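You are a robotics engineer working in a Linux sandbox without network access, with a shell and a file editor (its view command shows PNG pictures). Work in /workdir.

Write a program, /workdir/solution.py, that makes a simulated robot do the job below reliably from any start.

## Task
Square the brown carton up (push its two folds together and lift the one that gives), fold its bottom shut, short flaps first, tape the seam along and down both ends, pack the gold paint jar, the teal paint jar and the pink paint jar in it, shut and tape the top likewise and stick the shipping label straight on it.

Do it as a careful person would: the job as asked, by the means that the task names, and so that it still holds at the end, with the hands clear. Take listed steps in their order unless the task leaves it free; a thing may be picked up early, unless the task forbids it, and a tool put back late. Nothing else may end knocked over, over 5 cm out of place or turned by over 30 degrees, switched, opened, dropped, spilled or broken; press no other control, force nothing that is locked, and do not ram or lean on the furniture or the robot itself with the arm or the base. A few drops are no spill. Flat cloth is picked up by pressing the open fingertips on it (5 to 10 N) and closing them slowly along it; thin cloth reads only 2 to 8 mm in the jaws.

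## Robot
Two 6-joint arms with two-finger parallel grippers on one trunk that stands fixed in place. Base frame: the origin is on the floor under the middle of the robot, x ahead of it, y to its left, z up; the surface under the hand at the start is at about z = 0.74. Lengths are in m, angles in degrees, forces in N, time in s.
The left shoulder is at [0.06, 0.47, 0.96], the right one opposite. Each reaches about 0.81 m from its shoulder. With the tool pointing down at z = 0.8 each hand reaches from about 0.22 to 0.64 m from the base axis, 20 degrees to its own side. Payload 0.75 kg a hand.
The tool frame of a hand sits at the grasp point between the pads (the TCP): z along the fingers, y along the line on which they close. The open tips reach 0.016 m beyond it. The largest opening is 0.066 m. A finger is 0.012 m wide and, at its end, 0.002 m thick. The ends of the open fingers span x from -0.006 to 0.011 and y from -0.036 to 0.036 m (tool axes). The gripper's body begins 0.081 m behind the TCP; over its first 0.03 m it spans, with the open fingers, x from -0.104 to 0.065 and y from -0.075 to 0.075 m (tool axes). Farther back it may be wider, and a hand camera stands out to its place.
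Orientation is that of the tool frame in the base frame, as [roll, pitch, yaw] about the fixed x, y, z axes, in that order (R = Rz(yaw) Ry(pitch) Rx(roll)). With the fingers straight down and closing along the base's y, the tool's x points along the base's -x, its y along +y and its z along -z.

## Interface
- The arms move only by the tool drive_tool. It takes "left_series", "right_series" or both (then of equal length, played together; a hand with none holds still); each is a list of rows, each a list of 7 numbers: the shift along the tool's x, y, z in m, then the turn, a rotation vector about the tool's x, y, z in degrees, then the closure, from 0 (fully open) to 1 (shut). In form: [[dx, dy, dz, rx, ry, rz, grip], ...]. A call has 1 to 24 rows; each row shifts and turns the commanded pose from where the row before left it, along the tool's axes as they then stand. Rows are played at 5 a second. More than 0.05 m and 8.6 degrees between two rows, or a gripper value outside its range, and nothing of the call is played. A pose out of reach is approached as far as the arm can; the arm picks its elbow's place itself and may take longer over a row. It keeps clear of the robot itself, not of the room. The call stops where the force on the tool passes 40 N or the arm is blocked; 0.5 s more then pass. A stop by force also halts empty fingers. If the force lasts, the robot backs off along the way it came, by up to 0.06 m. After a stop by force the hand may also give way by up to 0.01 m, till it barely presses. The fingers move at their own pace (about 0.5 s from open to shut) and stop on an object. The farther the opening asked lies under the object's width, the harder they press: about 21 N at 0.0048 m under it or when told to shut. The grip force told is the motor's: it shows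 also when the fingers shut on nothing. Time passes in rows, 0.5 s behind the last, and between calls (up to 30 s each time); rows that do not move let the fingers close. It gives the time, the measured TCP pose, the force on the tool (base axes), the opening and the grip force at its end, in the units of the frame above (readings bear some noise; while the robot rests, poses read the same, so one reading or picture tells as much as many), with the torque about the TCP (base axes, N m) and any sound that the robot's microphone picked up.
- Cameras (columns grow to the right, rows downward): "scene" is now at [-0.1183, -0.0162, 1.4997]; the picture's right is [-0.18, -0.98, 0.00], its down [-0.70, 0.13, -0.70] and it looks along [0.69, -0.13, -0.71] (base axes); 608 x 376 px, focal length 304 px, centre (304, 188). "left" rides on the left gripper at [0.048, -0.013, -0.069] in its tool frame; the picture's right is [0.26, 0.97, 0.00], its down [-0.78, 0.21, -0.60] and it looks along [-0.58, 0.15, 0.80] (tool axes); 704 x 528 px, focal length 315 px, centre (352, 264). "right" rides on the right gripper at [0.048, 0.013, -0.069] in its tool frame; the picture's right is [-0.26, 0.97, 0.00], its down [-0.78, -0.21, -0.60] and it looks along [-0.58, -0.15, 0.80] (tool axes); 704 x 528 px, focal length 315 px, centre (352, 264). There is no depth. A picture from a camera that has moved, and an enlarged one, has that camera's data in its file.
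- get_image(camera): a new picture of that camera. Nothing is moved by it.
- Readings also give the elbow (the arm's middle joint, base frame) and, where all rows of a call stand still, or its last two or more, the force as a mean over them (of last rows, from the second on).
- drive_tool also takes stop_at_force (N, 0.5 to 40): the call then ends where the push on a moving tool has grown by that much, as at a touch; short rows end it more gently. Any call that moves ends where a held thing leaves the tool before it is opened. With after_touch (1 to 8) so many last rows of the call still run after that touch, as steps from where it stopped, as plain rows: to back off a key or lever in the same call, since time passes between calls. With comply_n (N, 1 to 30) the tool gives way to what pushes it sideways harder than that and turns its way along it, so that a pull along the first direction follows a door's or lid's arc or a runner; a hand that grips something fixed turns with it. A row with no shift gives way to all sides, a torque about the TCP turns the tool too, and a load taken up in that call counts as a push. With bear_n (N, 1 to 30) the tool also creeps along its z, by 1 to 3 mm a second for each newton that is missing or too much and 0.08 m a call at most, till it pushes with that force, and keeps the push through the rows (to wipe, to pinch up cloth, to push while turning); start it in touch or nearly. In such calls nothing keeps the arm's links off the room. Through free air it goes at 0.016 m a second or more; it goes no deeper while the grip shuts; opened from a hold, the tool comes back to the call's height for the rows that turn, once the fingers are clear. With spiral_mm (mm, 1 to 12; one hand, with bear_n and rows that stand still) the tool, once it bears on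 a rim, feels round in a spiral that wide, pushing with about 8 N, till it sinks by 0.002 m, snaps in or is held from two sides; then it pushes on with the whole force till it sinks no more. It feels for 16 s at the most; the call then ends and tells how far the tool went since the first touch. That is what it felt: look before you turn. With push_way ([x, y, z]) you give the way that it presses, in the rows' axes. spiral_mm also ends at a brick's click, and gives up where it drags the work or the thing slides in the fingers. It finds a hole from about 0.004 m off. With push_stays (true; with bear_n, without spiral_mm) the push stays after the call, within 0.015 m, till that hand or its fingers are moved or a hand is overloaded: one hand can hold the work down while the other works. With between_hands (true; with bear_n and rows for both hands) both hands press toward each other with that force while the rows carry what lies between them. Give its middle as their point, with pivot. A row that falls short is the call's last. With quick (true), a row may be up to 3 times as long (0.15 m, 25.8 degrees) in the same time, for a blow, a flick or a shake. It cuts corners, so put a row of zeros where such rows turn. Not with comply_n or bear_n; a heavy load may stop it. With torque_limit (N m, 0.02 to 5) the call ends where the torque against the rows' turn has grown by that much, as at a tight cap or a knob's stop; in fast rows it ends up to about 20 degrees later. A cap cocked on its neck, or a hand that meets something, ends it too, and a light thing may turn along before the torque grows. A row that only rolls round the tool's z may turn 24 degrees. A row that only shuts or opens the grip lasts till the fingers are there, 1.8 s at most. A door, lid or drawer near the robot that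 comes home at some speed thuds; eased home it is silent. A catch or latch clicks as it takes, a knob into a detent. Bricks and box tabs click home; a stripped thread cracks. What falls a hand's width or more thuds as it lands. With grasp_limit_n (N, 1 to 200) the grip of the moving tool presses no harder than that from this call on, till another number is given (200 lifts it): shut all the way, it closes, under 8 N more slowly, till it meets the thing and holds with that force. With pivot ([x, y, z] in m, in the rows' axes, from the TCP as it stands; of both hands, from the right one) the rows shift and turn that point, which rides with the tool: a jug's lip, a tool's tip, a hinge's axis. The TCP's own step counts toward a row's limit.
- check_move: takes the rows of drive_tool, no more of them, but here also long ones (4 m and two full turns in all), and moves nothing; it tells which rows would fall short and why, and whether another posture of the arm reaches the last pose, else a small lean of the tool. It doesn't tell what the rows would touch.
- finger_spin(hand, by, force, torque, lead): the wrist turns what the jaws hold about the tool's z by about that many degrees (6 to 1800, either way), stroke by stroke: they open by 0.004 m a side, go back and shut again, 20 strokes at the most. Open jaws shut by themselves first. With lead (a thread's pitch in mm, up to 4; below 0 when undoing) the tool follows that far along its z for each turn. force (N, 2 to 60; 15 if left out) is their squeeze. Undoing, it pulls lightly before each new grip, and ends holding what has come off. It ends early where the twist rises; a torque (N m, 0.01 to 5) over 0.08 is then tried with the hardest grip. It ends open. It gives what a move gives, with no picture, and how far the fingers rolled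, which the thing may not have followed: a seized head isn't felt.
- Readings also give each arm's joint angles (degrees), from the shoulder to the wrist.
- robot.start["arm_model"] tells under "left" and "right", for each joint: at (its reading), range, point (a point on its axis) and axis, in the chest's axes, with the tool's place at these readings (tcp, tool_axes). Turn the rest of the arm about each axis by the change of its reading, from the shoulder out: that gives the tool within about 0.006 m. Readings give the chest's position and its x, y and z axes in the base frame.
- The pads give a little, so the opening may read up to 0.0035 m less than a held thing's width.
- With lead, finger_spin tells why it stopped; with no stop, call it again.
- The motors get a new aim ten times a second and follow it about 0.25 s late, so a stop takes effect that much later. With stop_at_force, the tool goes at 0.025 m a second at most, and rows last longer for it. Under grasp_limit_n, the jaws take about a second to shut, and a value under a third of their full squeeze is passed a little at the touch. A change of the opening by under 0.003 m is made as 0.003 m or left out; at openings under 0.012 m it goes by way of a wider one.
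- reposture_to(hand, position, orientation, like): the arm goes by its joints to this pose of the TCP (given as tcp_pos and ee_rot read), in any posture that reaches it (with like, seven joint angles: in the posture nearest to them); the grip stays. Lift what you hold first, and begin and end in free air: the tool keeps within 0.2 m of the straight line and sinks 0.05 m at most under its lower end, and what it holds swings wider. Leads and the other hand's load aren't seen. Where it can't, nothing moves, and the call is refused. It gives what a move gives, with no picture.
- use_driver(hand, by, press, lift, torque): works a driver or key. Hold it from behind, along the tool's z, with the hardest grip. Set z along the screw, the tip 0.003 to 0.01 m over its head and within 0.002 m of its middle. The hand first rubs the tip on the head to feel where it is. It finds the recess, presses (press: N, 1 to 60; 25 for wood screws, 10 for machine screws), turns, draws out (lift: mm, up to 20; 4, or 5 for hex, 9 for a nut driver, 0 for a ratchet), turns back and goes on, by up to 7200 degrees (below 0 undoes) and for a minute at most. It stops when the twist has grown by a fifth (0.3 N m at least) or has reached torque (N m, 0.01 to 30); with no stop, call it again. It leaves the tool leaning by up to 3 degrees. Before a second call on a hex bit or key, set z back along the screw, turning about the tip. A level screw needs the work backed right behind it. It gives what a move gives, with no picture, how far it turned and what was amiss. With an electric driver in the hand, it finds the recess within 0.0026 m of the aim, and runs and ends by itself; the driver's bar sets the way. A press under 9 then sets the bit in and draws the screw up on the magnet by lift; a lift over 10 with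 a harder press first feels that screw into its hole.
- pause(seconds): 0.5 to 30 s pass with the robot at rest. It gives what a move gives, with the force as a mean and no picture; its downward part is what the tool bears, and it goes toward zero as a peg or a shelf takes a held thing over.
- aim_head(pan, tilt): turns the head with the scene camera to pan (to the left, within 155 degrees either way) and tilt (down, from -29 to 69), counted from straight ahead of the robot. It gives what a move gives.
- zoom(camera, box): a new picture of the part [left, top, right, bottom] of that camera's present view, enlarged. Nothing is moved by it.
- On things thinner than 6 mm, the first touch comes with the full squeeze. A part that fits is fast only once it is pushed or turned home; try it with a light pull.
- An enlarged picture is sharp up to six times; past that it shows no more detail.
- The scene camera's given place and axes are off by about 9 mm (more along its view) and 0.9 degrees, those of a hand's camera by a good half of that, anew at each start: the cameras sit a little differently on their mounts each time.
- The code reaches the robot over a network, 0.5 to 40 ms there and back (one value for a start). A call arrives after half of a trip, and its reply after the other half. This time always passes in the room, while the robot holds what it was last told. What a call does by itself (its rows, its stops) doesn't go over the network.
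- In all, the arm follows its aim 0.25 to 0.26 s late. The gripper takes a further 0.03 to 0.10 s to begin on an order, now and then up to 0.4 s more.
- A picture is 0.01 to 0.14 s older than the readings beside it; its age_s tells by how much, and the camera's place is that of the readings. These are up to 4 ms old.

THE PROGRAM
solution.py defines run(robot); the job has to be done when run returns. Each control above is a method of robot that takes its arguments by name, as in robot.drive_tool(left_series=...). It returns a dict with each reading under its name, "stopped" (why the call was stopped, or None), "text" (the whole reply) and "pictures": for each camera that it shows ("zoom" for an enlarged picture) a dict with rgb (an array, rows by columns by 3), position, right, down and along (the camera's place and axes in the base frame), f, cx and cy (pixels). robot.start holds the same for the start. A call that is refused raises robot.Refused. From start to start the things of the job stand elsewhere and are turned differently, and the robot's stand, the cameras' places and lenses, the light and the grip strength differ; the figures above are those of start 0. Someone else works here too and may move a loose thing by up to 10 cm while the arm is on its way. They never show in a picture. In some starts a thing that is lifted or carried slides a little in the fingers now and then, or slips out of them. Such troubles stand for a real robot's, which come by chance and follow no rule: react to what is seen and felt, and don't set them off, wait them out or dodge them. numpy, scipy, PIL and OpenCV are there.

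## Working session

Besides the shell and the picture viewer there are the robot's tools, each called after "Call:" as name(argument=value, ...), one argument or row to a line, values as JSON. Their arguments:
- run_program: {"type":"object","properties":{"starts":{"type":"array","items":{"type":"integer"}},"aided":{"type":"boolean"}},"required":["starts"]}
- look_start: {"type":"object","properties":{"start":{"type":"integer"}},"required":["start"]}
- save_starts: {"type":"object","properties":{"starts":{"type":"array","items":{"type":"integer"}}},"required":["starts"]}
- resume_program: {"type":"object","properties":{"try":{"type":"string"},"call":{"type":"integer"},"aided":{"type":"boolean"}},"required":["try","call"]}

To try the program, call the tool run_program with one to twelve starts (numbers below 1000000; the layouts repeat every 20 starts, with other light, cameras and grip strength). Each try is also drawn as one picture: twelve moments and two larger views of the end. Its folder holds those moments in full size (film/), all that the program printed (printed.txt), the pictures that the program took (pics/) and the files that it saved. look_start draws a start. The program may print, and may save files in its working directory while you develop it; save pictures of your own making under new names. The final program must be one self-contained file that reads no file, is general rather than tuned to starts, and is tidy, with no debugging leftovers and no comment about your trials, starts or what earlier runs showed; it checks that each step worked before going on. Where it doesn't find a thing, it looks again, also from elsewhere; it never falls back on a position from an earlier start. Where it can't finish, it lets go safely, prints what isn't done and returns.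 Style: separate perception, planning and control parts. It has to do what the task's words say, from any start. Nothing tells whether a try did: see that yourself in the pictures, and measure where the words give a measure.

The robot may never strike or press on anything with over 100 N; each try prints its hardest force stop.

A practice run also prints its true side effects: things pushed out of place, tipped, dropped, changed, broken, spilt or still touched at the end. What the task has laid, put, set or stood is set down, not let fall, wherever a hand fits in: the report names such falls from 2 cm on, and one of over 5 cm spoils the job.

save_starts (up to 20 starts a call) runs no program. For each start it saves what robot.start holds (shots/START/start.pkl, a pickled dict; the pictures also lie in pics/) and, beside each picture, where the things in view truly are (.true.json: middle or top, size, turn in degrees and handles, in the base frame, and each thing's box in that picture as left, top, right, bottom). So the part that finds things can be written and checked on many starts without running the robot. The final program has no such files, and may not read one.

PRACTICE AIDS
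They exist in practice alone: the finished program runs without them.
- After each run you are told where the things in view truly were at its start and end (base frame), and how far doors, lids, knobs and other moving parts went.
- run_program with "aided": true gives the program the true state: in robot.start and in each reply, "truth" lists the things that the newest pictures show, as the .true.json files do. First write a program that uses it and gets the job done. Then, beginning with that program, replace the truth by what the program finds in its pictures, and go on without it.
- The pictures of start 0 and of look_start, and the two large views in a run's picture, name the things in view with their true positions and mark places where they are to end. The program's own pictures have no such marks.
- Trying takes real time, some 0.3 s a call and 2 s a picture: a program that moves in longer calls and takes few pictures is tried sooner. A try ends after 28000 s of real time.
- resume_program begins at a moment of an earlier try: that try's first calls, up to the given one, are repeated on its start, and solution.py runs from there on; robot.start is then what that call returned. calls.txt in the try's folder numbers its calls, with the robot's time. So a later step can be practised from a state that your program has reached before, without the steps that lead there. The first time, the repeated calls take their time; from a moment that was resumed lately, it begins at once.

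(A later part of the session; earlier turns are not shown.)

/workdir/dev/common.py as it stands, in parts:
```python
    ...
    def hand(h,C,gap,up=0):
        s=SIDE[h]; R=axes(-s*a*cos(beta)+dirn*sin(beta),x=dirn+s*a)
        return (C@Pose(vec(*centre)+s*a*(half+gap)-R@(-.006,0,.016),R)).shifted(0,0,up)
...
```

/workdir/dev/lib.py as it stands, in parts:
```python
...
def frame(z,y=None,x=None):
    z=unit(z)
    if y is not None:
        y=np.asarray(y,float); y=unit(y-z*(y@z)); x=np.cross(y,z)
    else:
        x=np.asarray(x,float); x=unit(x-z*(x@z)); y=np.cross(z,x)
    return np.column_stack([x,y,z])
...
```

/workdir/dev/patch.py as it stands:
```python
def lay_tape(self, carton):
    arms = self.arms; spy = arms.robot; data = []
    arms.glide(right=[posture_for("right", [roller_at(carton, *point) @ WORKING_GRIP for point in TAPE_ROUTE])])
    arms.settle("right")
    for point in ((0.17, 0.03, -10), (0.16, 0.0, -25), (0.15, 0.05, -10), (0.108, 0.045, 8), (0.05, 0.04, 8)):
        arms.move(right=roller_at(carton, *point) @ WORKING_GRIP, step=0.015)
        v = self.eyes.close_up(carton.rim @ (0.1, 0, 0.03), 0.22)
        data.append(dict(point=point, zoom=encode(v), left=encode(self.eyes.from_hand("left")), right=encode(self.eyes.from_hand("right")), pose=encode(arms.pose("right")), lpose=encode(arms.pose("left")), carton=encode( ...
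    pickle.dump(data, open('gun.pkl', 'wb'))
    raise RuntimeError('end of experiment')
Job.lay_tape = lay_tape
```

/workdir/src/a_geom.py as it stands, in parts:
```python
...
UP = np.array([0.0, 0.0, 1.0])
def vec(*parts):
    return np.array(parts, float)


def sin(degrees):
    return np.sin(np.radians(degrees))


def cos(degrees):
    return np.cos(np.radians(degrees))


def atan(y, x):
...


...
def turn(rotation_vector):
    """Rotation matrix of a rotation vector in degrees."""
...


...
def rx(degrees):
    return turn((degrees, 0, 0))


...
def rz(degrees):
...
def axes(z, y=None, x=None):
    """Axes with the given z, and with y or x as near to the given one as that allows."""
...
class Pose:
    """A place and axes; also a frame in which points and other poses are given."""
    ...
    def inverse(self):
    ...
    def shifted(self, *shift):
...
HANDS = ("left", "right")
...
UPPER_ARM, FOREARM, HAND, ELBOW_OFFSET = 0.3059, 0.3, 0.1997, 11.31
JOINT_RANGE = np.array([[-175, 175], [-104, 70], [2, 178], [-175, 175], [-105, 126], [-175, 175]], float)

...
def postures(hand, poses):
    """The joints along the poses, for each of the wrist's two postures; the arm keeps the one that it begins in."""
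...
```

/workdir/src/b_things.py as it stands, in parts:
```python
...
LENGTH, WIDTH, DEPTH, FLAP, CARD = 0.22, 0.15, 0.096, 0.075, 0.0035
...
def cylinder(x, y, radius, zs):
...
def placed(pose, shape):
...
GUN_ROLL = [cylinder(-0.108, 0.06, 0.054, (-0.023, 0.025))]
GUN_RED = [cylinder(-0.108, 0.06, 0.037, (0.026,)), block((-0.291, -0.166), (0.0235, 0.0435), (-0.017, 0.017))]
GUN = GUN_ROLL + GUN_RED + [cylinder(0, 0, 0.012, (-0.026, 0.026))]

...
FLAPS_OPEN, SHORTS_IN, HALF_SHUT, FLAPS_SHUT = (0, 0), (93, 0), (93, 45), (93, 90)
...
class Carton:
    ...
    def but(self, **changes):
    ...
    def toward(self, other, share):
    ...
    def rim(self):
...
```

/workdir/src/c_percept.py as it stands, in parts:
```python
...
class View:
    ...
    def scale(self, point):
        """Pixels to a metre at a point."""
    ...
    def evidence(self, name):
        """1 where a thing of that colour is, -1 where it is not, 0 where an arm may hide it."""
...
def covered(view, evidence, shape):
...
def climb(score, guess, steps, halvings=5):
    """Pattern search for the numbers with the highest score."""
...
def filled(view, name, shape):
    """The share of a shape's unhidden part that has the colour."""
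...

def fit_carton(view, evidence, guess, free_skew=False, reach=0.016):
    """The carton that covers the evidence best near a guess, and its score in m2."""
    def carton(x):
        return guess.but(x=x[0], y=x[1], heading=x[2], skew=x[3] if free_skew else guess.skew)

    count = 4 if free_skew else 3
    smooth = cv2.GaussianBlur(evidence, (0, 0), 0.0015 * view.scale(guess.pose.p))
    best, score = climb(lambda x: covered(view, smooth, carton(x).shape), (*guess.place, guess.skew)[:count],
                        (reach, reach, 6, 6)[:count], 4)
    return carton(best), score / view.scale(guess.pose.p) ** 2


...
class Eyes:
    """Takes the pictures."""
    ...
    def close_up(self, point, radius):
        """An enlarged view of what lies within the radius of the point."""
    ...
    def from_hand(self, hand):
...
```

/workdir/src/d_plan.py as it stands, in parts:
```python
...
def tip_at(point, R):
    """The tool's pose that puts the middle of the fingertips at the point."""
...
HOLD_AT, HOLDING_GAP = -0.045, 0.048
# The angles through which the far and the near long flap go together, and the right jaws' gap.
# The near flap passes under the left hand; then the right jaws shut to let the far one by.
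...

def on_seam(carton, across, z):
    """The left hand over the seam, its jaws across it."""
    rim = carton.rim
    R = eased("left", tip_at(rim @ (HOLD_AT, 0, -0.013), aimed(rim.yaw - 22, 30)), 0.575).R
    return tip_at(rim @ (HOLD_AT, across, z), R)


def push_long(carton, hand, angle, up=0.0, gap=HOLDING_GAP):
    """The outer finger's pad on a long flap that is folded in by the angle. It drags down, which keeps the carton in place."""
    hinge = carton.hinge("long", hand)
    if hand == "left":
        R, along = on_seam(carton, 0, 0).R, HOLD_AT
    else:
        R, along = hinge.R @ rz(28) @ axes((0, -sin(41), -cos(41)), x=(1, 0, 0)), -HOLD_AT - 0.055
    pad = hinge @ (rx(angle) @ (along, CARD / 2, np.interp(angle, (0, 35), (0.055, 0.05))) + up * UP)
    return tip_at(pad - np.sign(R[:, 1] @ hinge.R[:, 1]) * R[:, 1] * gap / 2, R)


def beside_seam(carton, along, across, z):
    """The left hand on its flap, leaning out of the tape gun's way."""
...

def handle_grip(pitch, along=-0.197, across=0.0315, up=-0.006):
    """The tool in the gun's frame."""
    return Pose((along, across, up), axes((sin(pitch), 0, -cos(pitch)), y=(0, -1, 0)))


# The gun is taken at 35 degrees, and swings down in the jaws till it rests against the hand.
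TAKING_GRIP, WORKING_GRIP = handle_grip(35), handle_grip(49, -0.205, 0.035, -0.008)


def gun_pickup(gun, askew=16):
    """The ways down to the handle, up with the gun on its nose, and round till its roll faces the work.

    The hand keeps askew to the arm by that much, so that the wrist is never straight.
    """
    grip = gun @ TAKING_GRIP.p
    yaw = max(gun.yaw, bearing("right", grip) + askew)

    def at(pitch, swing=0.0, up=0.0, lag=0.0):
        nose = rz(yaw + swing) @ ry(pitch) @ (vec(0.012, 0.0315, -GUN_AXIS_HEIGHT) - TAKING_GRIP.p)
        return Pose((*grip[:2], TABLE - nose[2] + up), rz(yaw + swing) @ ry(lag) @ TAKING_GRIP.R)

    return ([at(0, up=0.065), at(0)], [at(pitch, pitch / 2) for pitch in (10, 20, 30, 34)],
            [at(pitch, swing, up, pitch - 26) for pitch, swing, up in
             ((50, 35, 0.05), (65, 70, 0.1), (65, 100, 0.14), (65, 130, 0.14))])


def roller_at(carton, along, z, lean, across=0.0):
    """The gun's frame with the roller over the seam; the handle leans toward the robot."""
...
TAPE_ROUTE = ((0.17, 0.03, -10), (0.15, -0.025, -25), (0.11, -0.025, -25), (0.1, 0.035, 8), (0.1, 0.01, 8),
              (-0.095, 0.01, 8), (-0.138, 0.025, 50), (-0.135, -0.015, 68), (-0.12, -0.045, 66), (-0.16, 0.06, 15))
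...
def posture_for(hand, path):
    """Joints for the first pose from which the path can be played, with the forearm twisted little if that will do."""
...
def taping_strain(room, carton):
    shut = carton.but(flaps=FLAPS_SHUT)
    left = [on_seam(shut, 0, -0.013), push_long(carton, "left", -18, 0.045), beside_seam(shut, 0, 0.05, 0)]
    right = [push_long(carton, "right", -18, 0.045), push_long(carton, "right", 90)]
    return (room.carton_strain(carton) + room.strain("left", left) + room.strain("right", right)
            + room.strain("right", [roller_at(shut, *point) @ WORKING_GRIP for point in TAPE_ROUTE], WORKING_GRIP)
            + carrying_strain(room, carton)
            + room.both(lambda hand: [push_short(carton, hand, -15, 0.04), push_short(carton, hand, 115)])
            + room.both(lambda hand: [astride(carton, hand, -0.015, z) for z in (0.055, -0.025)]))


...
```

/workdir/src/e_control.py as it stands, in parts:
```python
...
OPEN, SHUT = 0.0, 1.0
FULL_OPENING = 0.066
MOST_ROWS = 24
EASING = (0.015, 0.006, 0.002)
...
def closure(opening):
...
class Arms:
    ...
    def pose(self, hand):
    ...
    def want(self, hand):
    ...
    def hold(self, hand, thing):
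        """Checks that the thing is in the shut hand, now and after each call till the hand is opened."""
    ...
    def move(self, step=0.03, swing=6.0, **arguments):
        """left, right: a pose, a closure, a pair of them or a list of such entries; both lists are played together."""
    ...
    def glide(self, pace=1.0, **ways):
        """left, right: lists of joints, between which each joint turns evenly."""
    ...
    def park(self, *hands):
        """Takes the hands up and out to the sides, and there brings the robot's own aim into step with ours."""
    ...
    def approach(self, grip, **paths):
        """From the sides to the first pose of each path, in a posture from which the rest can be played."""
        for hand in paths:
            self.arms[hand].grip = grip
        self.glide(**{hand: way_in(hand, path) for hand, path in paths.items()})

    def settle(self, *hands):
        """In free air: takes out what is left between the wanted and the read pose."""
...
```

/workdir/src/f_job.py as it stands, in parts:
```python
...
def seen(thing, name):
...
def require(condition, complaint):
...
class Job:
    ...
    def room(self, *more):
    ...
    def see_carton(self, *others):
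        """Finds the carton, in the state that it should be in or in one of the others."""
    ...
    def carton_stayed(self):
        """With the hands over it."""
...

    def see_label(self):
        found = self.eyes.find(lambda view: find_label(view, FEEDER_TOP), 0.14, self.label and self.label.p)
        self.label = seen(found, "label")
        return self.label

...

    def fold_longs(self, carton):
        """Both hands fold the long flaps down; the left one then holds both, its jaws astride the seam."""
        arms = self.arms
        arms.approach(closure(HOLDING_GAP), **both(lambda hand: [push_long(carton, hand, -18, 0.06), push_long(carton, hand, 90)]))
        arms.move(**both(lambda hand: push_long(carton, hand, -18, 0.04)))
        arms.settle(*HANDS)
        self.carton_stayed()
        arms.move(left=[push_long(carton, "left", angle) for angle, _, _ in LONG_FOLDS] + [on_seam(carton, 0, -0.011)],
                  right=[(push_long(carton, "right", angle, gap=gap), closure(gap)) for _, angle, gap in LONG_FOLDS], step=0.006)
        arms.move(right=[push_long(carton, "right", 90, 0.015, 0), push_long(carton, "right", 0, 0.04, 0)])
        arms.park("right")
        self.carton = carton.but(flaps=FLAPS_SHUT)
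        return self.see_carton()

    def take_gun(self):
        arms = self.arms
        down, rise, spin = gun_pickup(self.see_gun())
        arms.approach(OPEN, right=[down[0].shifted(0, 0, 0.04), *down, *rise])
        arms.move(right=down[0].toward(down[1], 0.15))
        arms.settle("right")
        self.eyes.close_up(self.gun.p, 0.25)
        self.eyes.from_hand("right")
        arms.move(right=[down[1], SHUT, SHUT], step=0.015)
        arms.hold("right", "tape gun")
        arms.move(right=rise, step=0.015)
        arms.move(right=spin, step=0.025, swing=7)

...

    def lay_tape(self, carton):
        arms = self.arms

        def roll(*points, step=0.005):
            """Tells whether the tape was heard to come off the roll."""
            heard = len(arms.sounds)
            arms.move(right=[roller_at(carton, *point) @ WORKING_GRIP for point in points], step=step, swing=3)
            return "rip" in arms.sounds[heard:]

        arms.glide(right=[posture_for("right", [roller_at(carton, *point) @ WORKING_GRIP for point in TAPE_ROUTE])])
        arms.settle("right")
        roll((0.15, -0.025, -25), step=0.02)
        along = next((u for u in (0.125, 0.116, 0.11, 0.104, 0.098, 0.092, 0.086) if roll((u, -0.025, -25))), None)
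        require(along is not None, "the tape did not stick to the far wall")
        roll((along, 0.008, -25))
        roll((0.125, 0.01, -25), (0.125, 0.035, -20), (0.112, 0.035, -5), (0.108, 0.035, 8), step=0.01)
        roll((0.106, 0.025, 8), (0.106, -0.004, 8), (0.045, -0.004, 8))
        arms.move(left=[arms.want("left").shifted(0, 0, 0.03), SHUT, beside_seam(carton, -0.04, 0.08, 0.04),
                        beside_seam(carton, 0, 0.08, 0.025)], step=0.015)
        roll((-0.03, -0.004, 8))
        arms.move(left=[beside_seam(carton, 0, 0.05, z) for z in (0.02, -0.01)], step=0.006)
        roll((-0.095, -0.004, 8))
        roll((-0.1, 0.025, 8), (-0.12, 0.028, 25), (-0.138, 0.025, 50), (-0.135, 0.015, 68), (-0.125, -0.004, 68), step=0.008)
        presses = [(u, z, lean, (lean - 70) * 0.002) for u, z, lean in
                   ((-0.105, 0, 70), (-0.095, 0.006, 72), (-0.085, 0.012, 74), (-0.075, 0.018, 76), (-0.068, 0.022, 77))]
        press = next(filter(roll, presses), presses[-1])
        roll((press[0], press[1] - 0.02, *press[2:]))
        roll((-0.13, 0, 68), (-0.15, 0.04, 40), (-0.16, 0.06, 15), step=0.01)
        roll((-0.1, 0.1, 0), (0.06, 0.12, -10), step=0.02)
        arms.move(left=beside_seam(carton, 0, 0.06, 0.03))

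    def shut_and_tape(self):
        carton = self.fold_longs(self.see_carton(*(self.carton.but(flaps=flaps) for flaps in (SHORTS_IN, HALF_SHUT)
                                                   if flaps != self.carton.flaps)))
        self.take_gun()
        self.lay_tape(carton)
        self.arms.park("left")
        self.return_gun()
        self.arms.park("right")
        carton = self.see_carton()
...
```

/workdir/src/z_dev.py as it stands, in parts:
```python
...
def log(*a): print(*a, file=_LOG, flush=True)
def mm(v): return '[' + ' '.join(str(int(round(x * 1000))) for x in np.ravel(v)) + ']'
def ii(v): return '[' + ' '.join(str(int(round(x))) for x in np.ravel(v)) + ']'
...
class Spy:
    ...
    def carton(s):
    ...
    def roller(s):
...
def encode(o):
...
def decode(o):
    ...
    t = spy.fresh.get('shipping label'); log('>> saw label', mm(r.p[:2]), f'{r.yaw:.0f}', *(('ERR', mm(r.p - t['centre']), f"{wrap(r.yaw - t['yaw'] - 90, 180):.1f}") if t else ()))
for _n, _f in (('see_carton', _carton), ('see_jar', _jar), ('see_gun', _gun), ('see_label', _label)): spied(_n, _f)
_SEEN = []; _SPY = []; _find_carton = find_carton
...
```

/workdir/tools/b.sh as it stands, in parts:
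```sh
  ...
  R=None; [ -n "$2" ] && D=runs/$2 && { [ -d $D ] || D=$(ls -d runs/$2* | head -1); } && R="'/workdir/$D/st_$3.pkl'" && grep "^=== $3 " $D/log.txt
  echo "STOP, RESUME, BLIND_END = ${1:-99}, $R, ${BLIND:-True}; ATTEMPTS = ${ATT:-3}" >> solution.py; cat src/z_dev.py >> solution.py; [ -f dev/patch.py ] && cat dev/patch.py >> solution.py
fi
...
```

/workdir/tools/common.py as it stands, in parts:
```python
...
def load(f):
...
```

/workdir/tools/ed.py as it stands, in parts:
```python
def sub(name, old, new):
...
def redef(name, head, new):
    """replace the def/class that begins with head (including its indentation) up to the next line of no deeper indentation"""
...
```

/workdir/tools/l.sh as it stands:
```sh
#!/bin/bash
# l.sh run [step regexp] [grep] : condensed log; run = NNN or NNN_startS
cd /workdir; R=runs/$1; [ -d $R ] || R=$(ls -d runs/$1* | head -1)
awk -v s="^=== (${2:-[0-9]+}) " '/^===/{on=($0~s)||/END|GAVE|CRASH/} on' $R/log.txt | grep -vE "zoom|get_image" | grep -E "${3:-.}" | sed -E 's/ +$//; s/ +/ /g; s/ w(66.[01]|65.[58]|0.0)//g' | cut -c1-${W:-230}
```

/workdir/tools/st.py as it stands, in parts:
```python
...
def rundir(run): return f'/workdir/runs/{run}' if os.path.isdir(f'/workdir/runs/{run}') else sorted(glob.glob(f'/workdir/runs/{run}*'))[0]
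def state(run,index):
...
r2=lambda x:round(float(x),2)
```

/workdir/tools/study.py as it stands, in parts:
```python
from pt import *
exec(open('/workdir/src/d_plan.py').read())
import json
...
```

```bash
cd /workdir
python3 - <<'EOF'
exec(open('tools/ed.py').read())
sub('b_', '''GUN = GUN_ROLL + GUN_RED + [cylinder(0, 0, 0.012, (-0.026, 0.026))]''',
'''GUN_STRIP = [cylinder(0, 0, 0.012, (-0.023, 0.025)),
             np.array([(x, y, z) for x, y in ((-0.064, 0.091), (-0.01, -0.007)) for z in (-0.023, 0.025)])]
GUN = GUN_ROLL + GUN_RED + GUN_STRIP


def handle_grip(pitch, along, across, up):
    """The tool in the gun's frame."""
    return Pose((along, across, up), axes((sin(pitch), 0, -cos(pitch)), y=(0, -1, 0)))


# The gun is taken at 35 degrees. It may swing down in the jaws, at most till it rests against the hand.
TAKING_GRIP, SWUNG_GRIP = handle_grip(35, -0.195, 0.0315, -0.006), handle_grip(49, -0.206, 0.035, -0.008)''')
s=open('src/d_plan.py').read()
a=s.index('def handle_grip'); b=s.index('def gun_pickup')
s=s[:a]+s[b:]; s=s.replace('WORKING_GRIP','SWUNG_GRIP')
a=s.index('# The angles through which'); b=s.index('def on_seam')
s=s[:a].rstrip('\n')+'\n\n\n'+s[b:]
open('src/d_plan.py','w').write(s)
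for f in ('src/z_dev.py','src/f_job.py'):
    s=open(f).read().replace('WORKING_GRIP','SWUNG_GRIP'); open(f,'w').write(s)
redef('d_','def push_long','''
def push_long(carton, hand, angle, up=0.0):
    """The outer finger's pad on a long flap that is folded in by the angle; the inner finger stays above both flaps."""
    hinge = carton.hinge("long", hand)
    if hand == "left":
        R, along, gap = turn(-30 * hinge.R[:, 0]) @ on_seam(carton, 0, 0).R, HOLD_AT + 0.01, FULL_OPENING
    else:
        R, along, gap = hinge.R @ rz(28) @ axes((0, -sin(41), -cos(41)), x=(1, 0, 0)), -HOLD_AT - 0.04, HOLDING_GAP
    pad = hinge @ (rx(angle) @ (along, CARD / 2, np.interp(angle, (0, 50), (0.057, 0.052))) + up * UP)
    return tip_at(pad - np.sign(R[:, 1] @ hinge.R[:, 1]) * R[:, 1] * gap / 2, R)
''')
sub('e_','FULL_OPENING = 0.066\n','')
sub('a_','JOINT_RANGE =','FULL_OPENING = 0.066\nJOINT_RANGE =')
sub('d_','''    left = [on_seam(shut, 0, -0.013), push_long(carton, "left", -18, 0.045), beside_seam(shut, 0, 0.05, 0)]
    right = [push_long(carton, "right", -18, 0.045), push_long(carton, "right", 90)]''','''    left = [push_long(carton, "left", -18, 0.045), push_long(carton, "left", 66), on_seam(shut, 0, -0.013),
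            beside_seam(shut, 0, 0.05, 0)]
    right = [push_long(carton, "right", -18, 0.045), push_long(carton, "right", 58)]''')
sub('c_','def fit_carton(','''def find_grip(view, tool):
    """How the tape gun stands to the hand's reading, as the tool's pose in the gun's frame; or None."""
    usual = vec(0.004, 0.004, 0.004, 2.5, 2.5, 2.5, 0.5)
    brown, tape, red = (view.evidence(name) for name in ("brown", "tape", "red"))
    layers = [(np.maximum(brown, red), GUN_ROLL), (tape, GUN_STRIP), (red, GUN_RED)]

    def gun(x):
        return tool @ Pose(x[:3], turn(x[3:6])) @ TAKING_GRIP.toward(SWUNG_GRIP, 0.5 + x[6]).inverse()

    def score(x):
        area = sum(covered(view, evidence, placed(gun(x), shape)) for evidence, shape in layers) / view.scale(tool.p) ** 2
        return area - 0.0001 * np.sum((x / usual) ** 2)

    best = max((climb(score, np.r_[np.zeros(6), swing], usual, 3) for swing in (-0.5, 0.5)), key=lambda result: result[1])[0]
    return gun(best).inverse() @ tool if filled(view, "tape", placed(gun(best), GUN_ROLL + GUN_STRIP)) > 0.55 else None


def fit_carton(''')
redef('f_','    def fold_longs','''
    def fold_longs(self, carton):
        """Both hands fold the long flaps to a roof; the left one, its jaws astride the ridge, presses that flat and holds it."""
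        arms, angles = self.arms, (-18, 0, 12, 24, 36, 48, 58)
        left = [push_long(carton, "left", angle + np.interp(angle, (0, 24), (0, 8))) for angle in angles]
        right = [push_long(carton, "right", angle) for angle in angles]
        arms.approach({"left": OPEN, "right": closure(HOLDING_GAP)}, left=[left[0].shifted(0.06 * UP), *left, on_seam(carton, 0, 0)],
                      right=[right[0].shifted(0.06 * UP), *right])
        arms.move(left=left[0].shifted(0.04 * UP), right=right[0].shifted(0.04 * UP))
        arms.settle(*HANDS)
        self.carton_stayed()
        arms.move(left=left, right=right, step=0.007)
        arms.move(left=[on_seam(carton, -0.004, 0.024), on_seam(carton, -0.002, 0.012)], step=0.006, swing=4)
        arms.move(left=(on_seam(carton, 0, -0.014), closure(HOLDING_GAP)), right=right[-1].shifted(0.02 * UP), step=0.006)
        arms.move(right=right[1].shifted(0.04 * UP))
        arms.park("right")
        self.carton = carton.but(flaps=FLAPS_SHUT)
        return self.see_carton()
''')
sub('e_','''            self.arms[hand].grip = grip
        self.glide(**{hand: way_in''','''            self.arms[hand].grip = grip[hand] if isinstance(grip, dict) else grip
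        self.glide(**{hand: way_in''')
redef('f_','    def lay_tape','''
    def lay_tape(self, carton):
        """Rolls the tape up the far wall, along the seam and down the near wall. It rips audibly wherever it takes hold."""
        arms, grip = self.arms, SWUNG_GRIP

        def roll(*points, step=0.005):
            heard = len(arms.sounds)
            arms.move(right=[roller_at(carton, *point) @ grip for point in points], step=step, swing=3)
            return "rip" in arms.sounds[heard:]

        arms.glide(right=[posture_for("right", [roller_at(carton, *point) @ grip for point in TAPE_ROUTE])])
        roll((0.165, 0.035, -20), step=0.02)
        grip = self.see_grip()
        roll((0.165, 0.035, -25), (0.15, -0.032, -25), step=0.02)
        along = next((u for u in (0.118, 0.11, 0.104, 0.098, 0.092, 0.086, 0.08) if roll((u, -0.032, -25))), None)
        require(along is not None, "the tape did not stick to the far wall")
        roll((along - 0.002, -0.042, -25))
        roll((along - 0.002, -0.015, -25))
        roll((along - 0.002, 0.003, -25))
        roll((0.13, 0.005, -25), (0.13, 0.035, -20), (0.112, 0.04, -5), (0.106, 0.04, 8), step=0.01)
        grip = self.see_grip()
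        roll((0.102, 0.03, 8), (0.102, -0.004, 8))
        roll((0.045, -0.004, 8))
        arms.move(left=[arms.want("left").shifted(0, 0, 0.03), SHUT, beside_seam(carton, -0.04, 0.08, 0.04),
                        beside_seam(carton, 0, 0.08, 0.025)], step=0.015)
        roll((-0.03, -0.004, 8))
        arms.move(left=[beside_seam(carton, 0, 0.05, z) for z in (0.02, -0.01)], step=0.006)
        roll((-0.095, -0.004, 8))
        roll((-0.1, 0.025, 8), (-0.12, 0.028, 25), (-0.138, 0.025, 50), (-0.135, 0.015, 68), step=0.008)
        self.see_grip()
        roll((-0.125, -0.004, 68), step=0.008)
        presses = [(u, z, lean, (lean - 70) * 0.002) for u, z, lean in
                   ((-0.105, 0, 70), (-0.095, 0.006, 72), (-0.085, 0.012, 74), (-0.075, 0.018, 76), (-0.068, 0.022, 77))]
        press = next(filter(roll, presses), presses[-1])
        roll((press[0], press[1] - 0.02, *press[2:]))
        roll((-0.13, 0, 68), (-0.15, 0.04, 40), (-0.16, 0.06, 15), step=0.01)
        roll((-0.1, 0.1, 0), (0.06, 0.12, -10), step=0.02)
        arms.move(left=beside_seam(carton, 0, 0.06, 0.03))
''')
sub('f_','    def see_label(self):','''    def see_grip(self):
        tool = self.arms.pose("right")
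        view = self.eyes.close_up(tool @ SWUNG_GRIP.inverse() @ (-0.1, 0.03, 0), 0.17)
        return seen(find_grip(view, tool), "tape gun in the hand")

    def see_label(self):''')
sub('f_','''        self.eyes.close_up(self.gun.p, 0.25)
        self.eyes.from_hand("right")
''','')
sub('z_','for _n, _f in ((\'see_carton\', _carton),','''def _grip(job, spy, r):
    G = job.arms.pose('right') @ r.inverse(); t = spy.roller(); I = job.carton.rim.inverse()
    log('>> saw grip', mm(r.p), f'pitch{atan(r.R[0, 2], -r.R[2, 2]):.0f} roller', mm(I @ G.p), *(('ERR', mm(I @ G.p - I @ t.p)) if t else ()), f"grip{job.arms.reading['right_gripper_force']}")
    _GRIPS.append(dict(view=encode(job.eyes.zoomed), tool=encode(job.arms.pose('right')), true=encode(t), carton=encode(job.carton))); pickle.dump(_GRIPS, open('grips.pkl', 'wb'))
_GRIPS = []; _close_up = Eyes.close_up
def _cu(eyes, *a): Eyes.zoomed = _close_up(eyes, *a); return Eyes.zoomed
Eyes.close_up = _cu
for _n, _f in (('see_grip', _grip), ('see_carton', _carton),''')
EOF
: > dev/patch.py; ATT=1 BLIND=False tools/b.sh 9 099_start25 9; python3 - <<'EOF'
exec(open('/workdir/tools/st.py').read())
D=decode(pickle.load(open(rundir('100')+'/gun.pkl','rb')))
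for d in D:
    v=d['zoom']; v.hsv=None; t=time.time(); g=find_grip(v,d['pose']); rim=d['carton'].rim.inverse()
    print(d['point'], mm((rim@d['pose']@g.inverse()).p-(rim@d['true']).p), mm(g.p), r2(atan(g.R[0, 2], -g.R[2, 2])), r2(time.time()-t))
j,T=state('099_start25',9); c=j.carton; r=j.room()
print(taping_strain(r,c))
for name,P in (('push',[push_long(c,'left',a) for a in (-18,20,66)]+[on_seam(c,0,0)]),):
    for q in postures('left',P)[0]: print(ii(q))
EOF
```

```text
=== 9 shut and tape the bottom (after call 219, t=402.0, real 667)
(0.17, 0.03, -10) [3 -1 -7] [-192 31 -1] 37.76 1.45
(0.16, 0.0, -25) [-2 -3 -6] [-192 32 -1] 37.19 2.11
(0.15, 0.05, -10) [0 -1 -10] [-196 33 -1] 38.01 1.58
(0.108, 0.045, 8) [-1 -2 -5] [-192 32 0] 37.19 2.0
(0.05, 0.04, 8) [-2 -1 -7] [-194 32 -2] 38.69 1.65
0.0048802519546225645
[45 19 90 50 43 -35]
[50 21 88 48 40 -30]
[53 24 89 50 34 -31]
[64 30 77 -4 43 8]
```

```bash
cd /workdir && W=230 tools/l.sh 099_start23 4 | head -24; W=230 tools/l.sh 099_start20 4 | head -20 | cut -c1-150
```

```text
=== 4 slide the flat carton within reach (after call 54, t=98.3, real 144)
>> saw carton [353 -106] h-23.6 roll-90 sk88.0 fl0 ERR [0 -4 0] h0.4 sk0.0
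>> plan_opening C[373 -96]h-14 -0.012 strain 0.08 (3s)
>> plan_sliding {'left': np.float64(22.0), 'right': np.float64(23.25)} 0.02 strain 0.00 (0s)
#57 clamp_folds:1517 |l p[454 128 1059] e[-1 0 1] F[-13 8 -6] |r p[308 -321 1054] e[2 -2 0] F[8 1 3] || C[353 -102 746] hrt[-24 -90 0] sk88
#58 clamp_folds:1517 |l p[457 78 825] e[0 2 0] F[1 -1 5] |r p[288 -308 824] e[-1 -1 0] F[1 0 4]
#61 clamp_folds:1519 |l p[457 78 776] e[0 1 -1] F[1 0 3] |r p[290 -306 776] e[0 1 -1] F[1 0 3]
#62 clamp_folds:1521 |l p[455 78 764] e[-2 2 -3] F[-5 5 3] |r p[288 -306 766] e[-1 0 -1] F[-2 -1 4]
#63 clamp_folds:1522 |l p[454 79 760] e[-2 2 -3] F[-7 7 4] |r p[288 -307 762] e[-1 -1 -2] F[-3 -4 4]
#64 clamp_folds:1522 |l p[457 77 758] e[0 0 -2] F[1 -1 2] |r p[288 -307 759] e[-1 -1 -1] F[-7 -6 9]
#65 clamp_folds:1522 |l p[457 76 757] e[1 0 0] F[4 -3 1] |r p[290 -304 761] e[1 2 5] F[0 1 2]
#65 !! stopped in row 2 (right hand): the force on the tool passed its limit at 48 N (the readings are from after the stop); the commanded pose is now the measured one
>> SAYS Trying to slide the flat carton within reach: a hand met something.
#66 let_go:1829 |l p[461 74 771] e[3 -2 13] F[0 1 -6] |r p[290 -306 763] e[-1 -2 0] F[1 0 -3]
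#67 let_go:1837 |l p[466 87 810] e[3 -3 14] F[12 -9 -6] w8.1 |r p[285 -320 800] e[1 -1 0] F[6 4 -7] w8.1
#68 let_go:1839 |l p[375 589 1208] e[-6 3 3] F[7 5 7] w8.1 |r p[386 -625 1227] e[-1 2 2] F[-4 4 -9] w8.1 ||
#69 let_go:1839 |l p[311 629 1216] e[-7 4 1] F[6 5 6] w8.1 |r p[359 -687 1262] e[0 4 2] F[-4 5 -7] w8.1
>> saw carton [353 -106] h-24.0 roll-90 sk88.0 fl0 ERR [0 -4 0] h-0.0 sk0.0
>> plan_opening C[373 -96]h-14 -0.012 strain 0.09 (3s)
>> plan_sliding {'left': np.float64(22.0), 'right': np.float64(23.25)} 0.02 strain 0.00 (0s)
#74 clamp_folds:1517 |l p[457 73 898] e[-1 0 -1] F[1 0 4] |r p[303 -279 896] e[1 0 0] F[2 -1 5] || C[353 -102 746] hrt[-24 -90 0] sk88
#75 clamp_folds:1517 |l p[458 76 824] e[0 0 -1] F[2 0 4] |r p[288 -306 825] e[0 1 0] F[2 1 4]
#78 clamp_folds:1519 |l p[458 76 776] e[0 0 -1] F[3 0 3] |r p[288 -306 776] e[0 0 -1] F[1 -2 2]
#79 clamp_folds:1521 |l p[456 77 765] e[-2 1 -2] F[-4 4 4] |r p[287 -307 766] e[-1 0 -1] F[-2 0 3]
=== 4 slide the flat carton within reach (after call 56, t=107.3, real 164)
>> saw carton [306 -270] h3.0 roll-90 sk88.0 fl0 ERR [0 2 0] h0.0 sk0.0
>> plan_opening C[376 -220]h-17 -0.01 strain 1.22 (3s)
>> plan_sliding {'left': np.float64(15.75), 'right': np.float64(22.0)} -0.025 strain 0.14 (0s)
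#61 clamp_folds:1517 |l p[497 355 1156] e[-4 5 1] F[-10 2 -7] |r p[326 -555 1122] e[-1 -1 0] F[3 -1 4] || C[306 -272 746] hrt[3 -90 0] sk88
#62 clamp_folds:1517 |l p[270 -65 825] e[-2 -1 0] F[0 -3 4] |r p[299 -477 826] e[5 3 1] F[1 -1 5]
#65 clamp_folds:1519 |l p[270 -64 775] e[-3 1 -2] F[-2 4 4] |r p[295 -479 778] e[1 1 1] F[2 -1 4]
#66 clamp_folds:1520 |l p[272 -63 774] e[0 1 -3] F[3 -6 -4]
#67 clamp_folds:1520 |l p[274 -65 780] e[2 -1 3] F[1 -2 -6]
#68 clamp_folds:1521 |l p[275 -67 773] e[3 -3 6] F[-2 4 3] |r p[294 -479 768] e[0 1 1] F[0 -2 4]
#69 clamp_folds:1522 |r p[294 -479 764] e[0 1 0] F[-1 -1 5]
#70 clamp_folds:1522 |r p[293 -478 760] e[-1 2 0] F[-3 2 5]
#71 clamp_folds:1522 |r p[292 -478 756] e[-2 2 0] F[-5 2 6]
#72 clamp_folds:1522 |r p[295 -479 753] e[1 1 0] F[-4 1 6]
#73 clamp_folds:1522 |r p[295 -479 753] e[1 1 4] F[-12 2 23]
#74 clamp_folds:1524 |l p[274 -66 777] e[2 -2 4] F[2 -5 -6] |r p[296 -480 758] e[2 0 -2] F[6 -1 -9]
#75 clamp_folds:1525 |l p[274 -70 778] e[2 -2 6] F[-5 14 3] |r p[293 -476 758] e[-1 1 -2] F[6 -3 -8]
#76 clamp_folds:1525 |l p[275 -73 778] e[2 -2 5] F[-5 13 2] |r p[294 -472 758] e[0 1 -1] F[7 -3 -7]
#77 clamp_folds:1525 |l p[275 -76 778] e[3 -2 5] F[-6 14 2] |r p[293 -470 758] e[0 0 -1] F[8 -4 -8]
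#78 clamp_folds:1525 |l p[275 -79 777] e[2 -1 4] F[-6 14 2] |r p[293 -467 758] e[0 -1 -2] F[8 -4 -7] || C[306 -269 746] hrt[3 -90 0] sk88
```

Call:
resume_program(
  try="runs/099_start25",
  call=219,
  aided=true,
)

```text
start 25: the program ran to its end; ended at 562 s after 66 calls; force stops 0; side effects: none; picture: runs/101_start25/film.png
truly, at the start (base frame, m): brown carton middle [0.434, -0.163, 0.742], turned -94.0 degrees; gold paint jar middle [0.418, 0.122, 0.772], turned 7.0 degrees; brown carton inside top [0.392, -0.16, 0.818], turned -94.0 degrees; teal paint jar middle [0.329, 0.074, 0.772], turned -33.0 degrees; pink paint jar middle [0.45, 0.039, 0.772], turned 170.0 degrees; shipping label middle [0.618, 0.072, 0.815], turned -72.0 degrees; purple t-shirt middle [0.399, 0.303, 0.761], its own corners (two of the hem, then the upper outer ends) [[0.356, 0.295, 0.745], [0.342, 0.322, 0.742], [0.385, 0.258, 0.741], [0.342, 0.376, 0.741]], the middle of its top edge [0.438, 0.292, 0.746], 27% lying open; brown carton left bottom flap middle [0.354, -0.123, 0.748], turned to 0.0 degrees (shut 90.0, open 0.0); brown carton front bottom flap middle [0.348, -0.157, 0.742], turned to 0.0 degrees (shut 90.0, open 0.0); brown carton back bottom flap middle [0.339, -0.307, 0.751], turned to 0.0 degrees (shut 90.0, open 0.0); brown carton left wall middle [0.436, -0.128, 0.748], turned to 2.0 degrees (shut 90.0, open 0.0); brown carton back wall middle [0.425, -0.312, 0.751], turned to 178.0 degrees (shut 90.0, open 0.0); label feeder middle [0.643, 0.08, 0.777], turned -72.0 degrees; brown carton left top flap middle [0.519, -0.133, 0.748], turned to 0.0 degrees (shut 90.0, open 0.0); brown carton front top flap middle [0.52, -0.168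, 0.742], turned to 0.0 degrees (shut 90.0, open 0.0); brown carton back top flap middle [0.511, -0.318, 0.751], turned to 0.0 degrees (shut 90.0, open 0.0)
truly, at the end (base frame, m): brown carton middle [0.326, -0.15, 0.864], turned -36.0 degrees; gold paint jar middle [0.36, 0.48, 0.772], turned 52.0 degrees; brown carton inside top [0.371, -0.088, 0.906], turned -36.0 degrees; teal paint jar middle [0.359, 0.578, 0.772], turned 43.0 degrees; pink paint jar middle [0.463, 0.476, 0.772], turned -149.0 degrees; shipping label middle [0.618, 0.072, 0.815], turned -72.0 degrees; light switch rocker middle [0.785, 0.5, 1.143], turned to 7.0 degrees (shut -7.0, open 7.0)
truly, parts that move: brown carton left bottom flap turns from 90 (shut) to 0 (open) degrees: 0 at the start, 0 to 102.2 on the way, 102 at the end; brown carton front bottom flap turns from 90 (shut) to 0 (open) degrees: 0 at the start, 0 to 90.6 on the way, 90.5 at the end; brown carton back bottom flap turns from 90 (shut) to 0 (open) degrees: 0 at the start, -0.1 to 90.6 on the way, 90.6 at the end; brown carton left wall turns from 90 (shut) to 0 (open) degrees: 2 at the start, 2 to 87.8 on the way, 87.4 at the end; brown carton back wall turns from 90 (shut) to 0 (open) degrees: 178 at the start, 92.2 to 178 on the way, 92.6 at the end; brown carton left top flap turns from 90 (shut) to 0 (open) degrees: 0 at the start, 0 to 0 on the way, 0 at the end; brown carton front top flap turns from 90 (shut) to 0 (open) degrees: 0 at the start, 0 to 2.8 on the way, 1.6 at the end; brown carton back top flap turns from 90 (shut) to 0 (open) degrees: 0 at the start, -3.1 to 1.1 on the way, 0.9 at the end
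```

```bash
cd /workdir && W=220 tools/l.sh 101_start25 9 | sed -E 's/ lbf=102 rbf=100//' | head -70; cd runs/101_start25/pics; python3 /workdir/tools/mont.py /tmp/m.png 3 600 $(ls *_zoom.png | sort | tail -7 | sed -n '1p;3,7p')
```

```text
=== 9 shut and tape the bottom (after call 219, t=402.0, real 0)
>> saw carton [372 -87] h53.8 roll0 sk4.9 fl0 ERR [1 -1 -1] h-0.2 sk2.5
#222 fold_longs:1715 |l p[552 318 1192] e[0 2 1] F[-10 2 -6] w65.7 |r p[474 -364 1170] e[1 -2 1] F[2 0 4] w47.9 || C[371 -85 864] hrt[53 0 0] sk0
#223 fold_longs:1715 |l p[382 4 1052] e[1 0 1] F[-7 7 -2] w65.7 |r p[310 -149 1053] e[1 1 0] F[3 0 4] w47.9 || C[371 -86 864] hrt[54 0 0] sk2
#224 fold_longs:1717 |l p[380 5 1031] e[-1 1 -1] F[2 -1 4] w65.7 |r p[309 -149 1032] e[0 1 -1] F[1 0 5] w47.9
#227 fold_longs:1720 |l p[354 -44 970] e[13 6 9] F[6 4 10] w65.9 |r p[347 -102 970] e[1 -2 2] F[-8 -12 4] w48.1 || C[373 -89 864] hrt[54 0 0] sk3 bbf=62 fbf=60
#228 fold_longs:1721 |l p[336 -58 953] e[5 -1 15] F[-1 3 9] w65.9 || C[373 -88 864] hrt[55 0 0] sk3 bbf=65 fbf=65
#229 fold_longs:1722 |l p[337 -62 945] e[4 -6 33] r[-4 -2 0] F[-1 1 22] w48.1 |r p[348 -105 972] e[1 -5 -16] F[1 -4 -17] w47.9 || C[371 -92 864] hrt[54 0 0] sk2 bbf=77 fbf=76 ftf=3
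#230 fold_longs:1723 |r p[319 -137 1036] e[0 -1 0] F[9 8 1] w47.9 || C[372 -91 864] hrt[54 0 0] sk3 bbf=90 fbf=91
#231 fold_longs:1724 |r p[402 -687 1334] e[0 2 0] F[1 0 -6] w47.9
>> saw carton [372 -91] h54.9 roll0 sk4.9 fl90 ERR [0 -1 -1] h0.6 sk2.3
>> saw gun [602 -589] 2
#237 take_gun:1731 |r p[425 -555 987] e[0 0 1] F[0 -2 4] w65.7 || C[372 -90 864] hrt[54 0 0] sk3 bbf=90 fbf=91
#238 take_gun:1731 |r p[408 -566 868] e[2 0 0] F[1 -2 2] w65.7 || C[372 -91 864] hrt[54 0 0] sk3 bbf=90 fbf=91
#239 take_gun:1732 |r p[407 -564 818] e[1 1 0] F[0 2 2] w65.7
#240 take_gun:1734 |r p[408 -566 763] e[2 -1 0] F[-4 1 7] w21.6
#241 take_gun:1736 |r p[405 -565 869] e[-1 0 -6] F[0 2 -12] w21.6
#242 take_gun:1737 |r p[407 -566 1073] e[1 0 -5] F[12 -2 2] w21.6
#243 take_gun:1737 |r p[408 -566 1073] e[2 0 -5] F[9 -1 -2] w21.6
#244 lay_tape:1758 |r p[574 -224 1128] e[1 -1 -9] F[-18 -5 -12] w21.6 roller[266 41 30] lean1 side-3
#245 lay_tape:1759 |r p[598 -241 1119] e[2 -2 -9] F[-24 -4 -15] w21.6 roller[179 -33 51] lean-21 side-14
>> saw grip [-190 30 -2] pitch37 roller [180 -37 44] ERR [2 -1 -9] grip31.7
#248 lay_tape:1761 |r p[585 -239 1026] e[1 -2 -13] F[18 3 -3] w21.6 || C[372 -90 864] hrt[54 0 0] sk3 bbf=90 fbf=91 roller[149 2 -33] lean-26 side-1
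#249 lay_tape:1762 |r p[562 -226 1029] e[4 -7 -9] F[18 0 -3] w21.6 roller[128 -2 -34] lean-24 side-1
#250 lay_tape:1762 |r p[558 -225 1031] e[6 -10 -8] F[20 -1 -2] w21.8 roller[129 0 -37] lean-22 side-1
#250 !! heard: rip
#251 lay_tape:1764 |r p[556 -224 1023] e[6 -10 -6] F[7 -4 0] w21.8 roller[128 2 -45] lean-22 side-0
#251 !! heard: rip
#252 lay_tape:1765 |r p[556 -222 1045] e[6 -9 -11] F[5 -3 -9] w21.8 roller[127 0 -24] lean-21 side-1
#252 !! heard: rip
#253 lay_tape:1766 |r p[556 -222 1062] e[6 -8 -12] F[4 -2 -12] w22.1 roller[128 0 -7] lean-21 side-1
#253 !! heard: rip
#254 lay_tape:1767 |r p[464 -151 1135] e[1 1 -9] F[13 7 2] w21.6 roller[103 0 34] lean7 side-1
>> saw grip [-197 33 -2] pitch39 roller [102 2 24] ERR [0 2 -11] grip32.1
#257 lay_tape:1769 |r p[463 -149 1114] e[2 2 7] F[8 4 14] w21.6 || C[372 -91 864] hrt[54 0 0] sk3 bbf=91 fbf=91 roller[100 -2 13] lean7 side-3
#257 !! heard: rip
#258 lay_tape:1770 |r p[416 -120 1114] e[1 -2 7] F[9 6 6] w21.6 roller[50 -8 13] lean8 side-3
#258 !! heard: rip, rip
#259 lay_tape:1771 |l p[424 -15 947] e[0 0 -1] F[-13 10 -1] || C[372 -90 864] hrt[54 0 0] sk3 bbf=91 fbf=91 roller[47 -10 14] lean7 side-3
#260 lay_tape:1773 |r p[355 -78 1114] e[1 -2 7] F[7 8 7] w21.6 roller[-21 -10 14] lean8 side-3
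#260 !! heard: rip, rip
#261 lay_tape:1774 |l p[405 -44 933] e[-2 -3 21] F[1 1 18] || C[369 -94 864] hrt[54 0 0] sk3 bbf=91 fbf=91 roller[-24 -7 13] lean8 side-3
#262 lay_tape:1775 |r p[302 -39 1112] e[2 -1 6] F[-2 -9 -1] w21.6 || C[369 -94 864] hrt[54 0 0] sk3 bbf=91 btf=-3 fbf=90 roller[-82 -2 13] lean8 side-3
#262 !! heard: rip, rip
#263 lay_tape:1776 |r p[175 49 1093] e[-1 0 -8] F[3 -14 -8] w21.6 || C[369 -95 864] hrt[54 0 0] sk3 bbf=91 btf=-3 fbf=90 roller[-131 -14 29] lean42 side-5
#264 lay_tape:1776 |r p[124 86 1022] e[0 0 -8] F[4 -14 -4] w21.6 roller[-139 -11 17] lean68 side-4
>> saw grip [-194 25 -1] pitch34 roller [-134 -16 18] ERR [6 -5 0] grip32.1
#267 lay_tape:1778 |r p[132 80 1002] e[0 0 -10] F[-4 10 -4] w21.6 roller[-129 -9 -3] lean68 side-4
#268 lay_tape:1781 |r p[135 73 1002] e[-10 2 -8] F[-9 18 -7] w21.8 || C[371 -96 864] hrt[55 0 0] sk3 bbf=91 fbf=90 roller[-125 -7 -4] lean67 side-3
#268 !! heard: rip
#269 lay_tape:1782 |r p[136 73 982] e[-9 2 -7] F[-6 3 0] w21.8 || C[371 -96 864] hrt[54 0 0] sk3 bbf=91 fbf=90 roller[-125 -5 -23] lean67 side-2
#269 !! heard: rip
#270 lay_tape:1783 |r p[219 20 1158] e[-2 2 -7] F[0 14 2] w21.8 roller[-158 -1 62] lean16 side-4
#271 lay_tape:1783 |r p[226 16 1161] e[-1 2 -9] F[1 13 1] w21.8 roller[-158 -9 65] lean14 side-5
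#271 !! heard: snap
#272 lay_tape:1784 |r p[479 -161 1213] e[2 1 -6] F[-12 -6 -14] w21.8 || C[371 -96 864] hrt[55 0 0] sk3 bbf=91 fbf=90 roller[59 -4 126] lean-12 side-5
#273 lay_tape:1785 |l p[413 -32 954] e[1 0 1] F[0 -1 -5] || C[373 -90 864] hrt[54 0 0] sk3 bbf=91 fbf=90 roller[61 -10 127] lean-12 side-4
#274 shut_and_tape:1792 |l p[420 577 1269] e[0 0 0] F[6 4 6]
#275 shut_and_tape:1792 |l p[383 604 1278] e[-1 0 0] F[6 4 6]
#277 return_gun:1743 |r p[410 -565 1074] e[3 1 -3] F[12 -2 0] w21.6
#278 return_gun:1744 |r p[406 -565 883] e[0 1 -1] F[2 -1 1] w21.6
#279 return_gun:1744 |r p[406 -565 831] e[0 0 -2] F[1 -3 0] w21.6
#280 return_gun:1745 |r p[409 -564 765] e[2 2 0] F[-5 3 4] w21.6
#281 return_gun:1746 |r p[409 -565 878] e[3 1 0] F[0 1 -7] w65.9
#282 shut_and_tape:1794 |r p[382 -718 1318] e[-1 3 0] F[1 0 -7] w65.9 ||
>> saw carton [374 -91] h54.5 roll0 sk4.9 fl90 ERR [1 -1 -1] h0.3 sk2.3
=== 10 END (after call 285, t=561.0, real 347)
```

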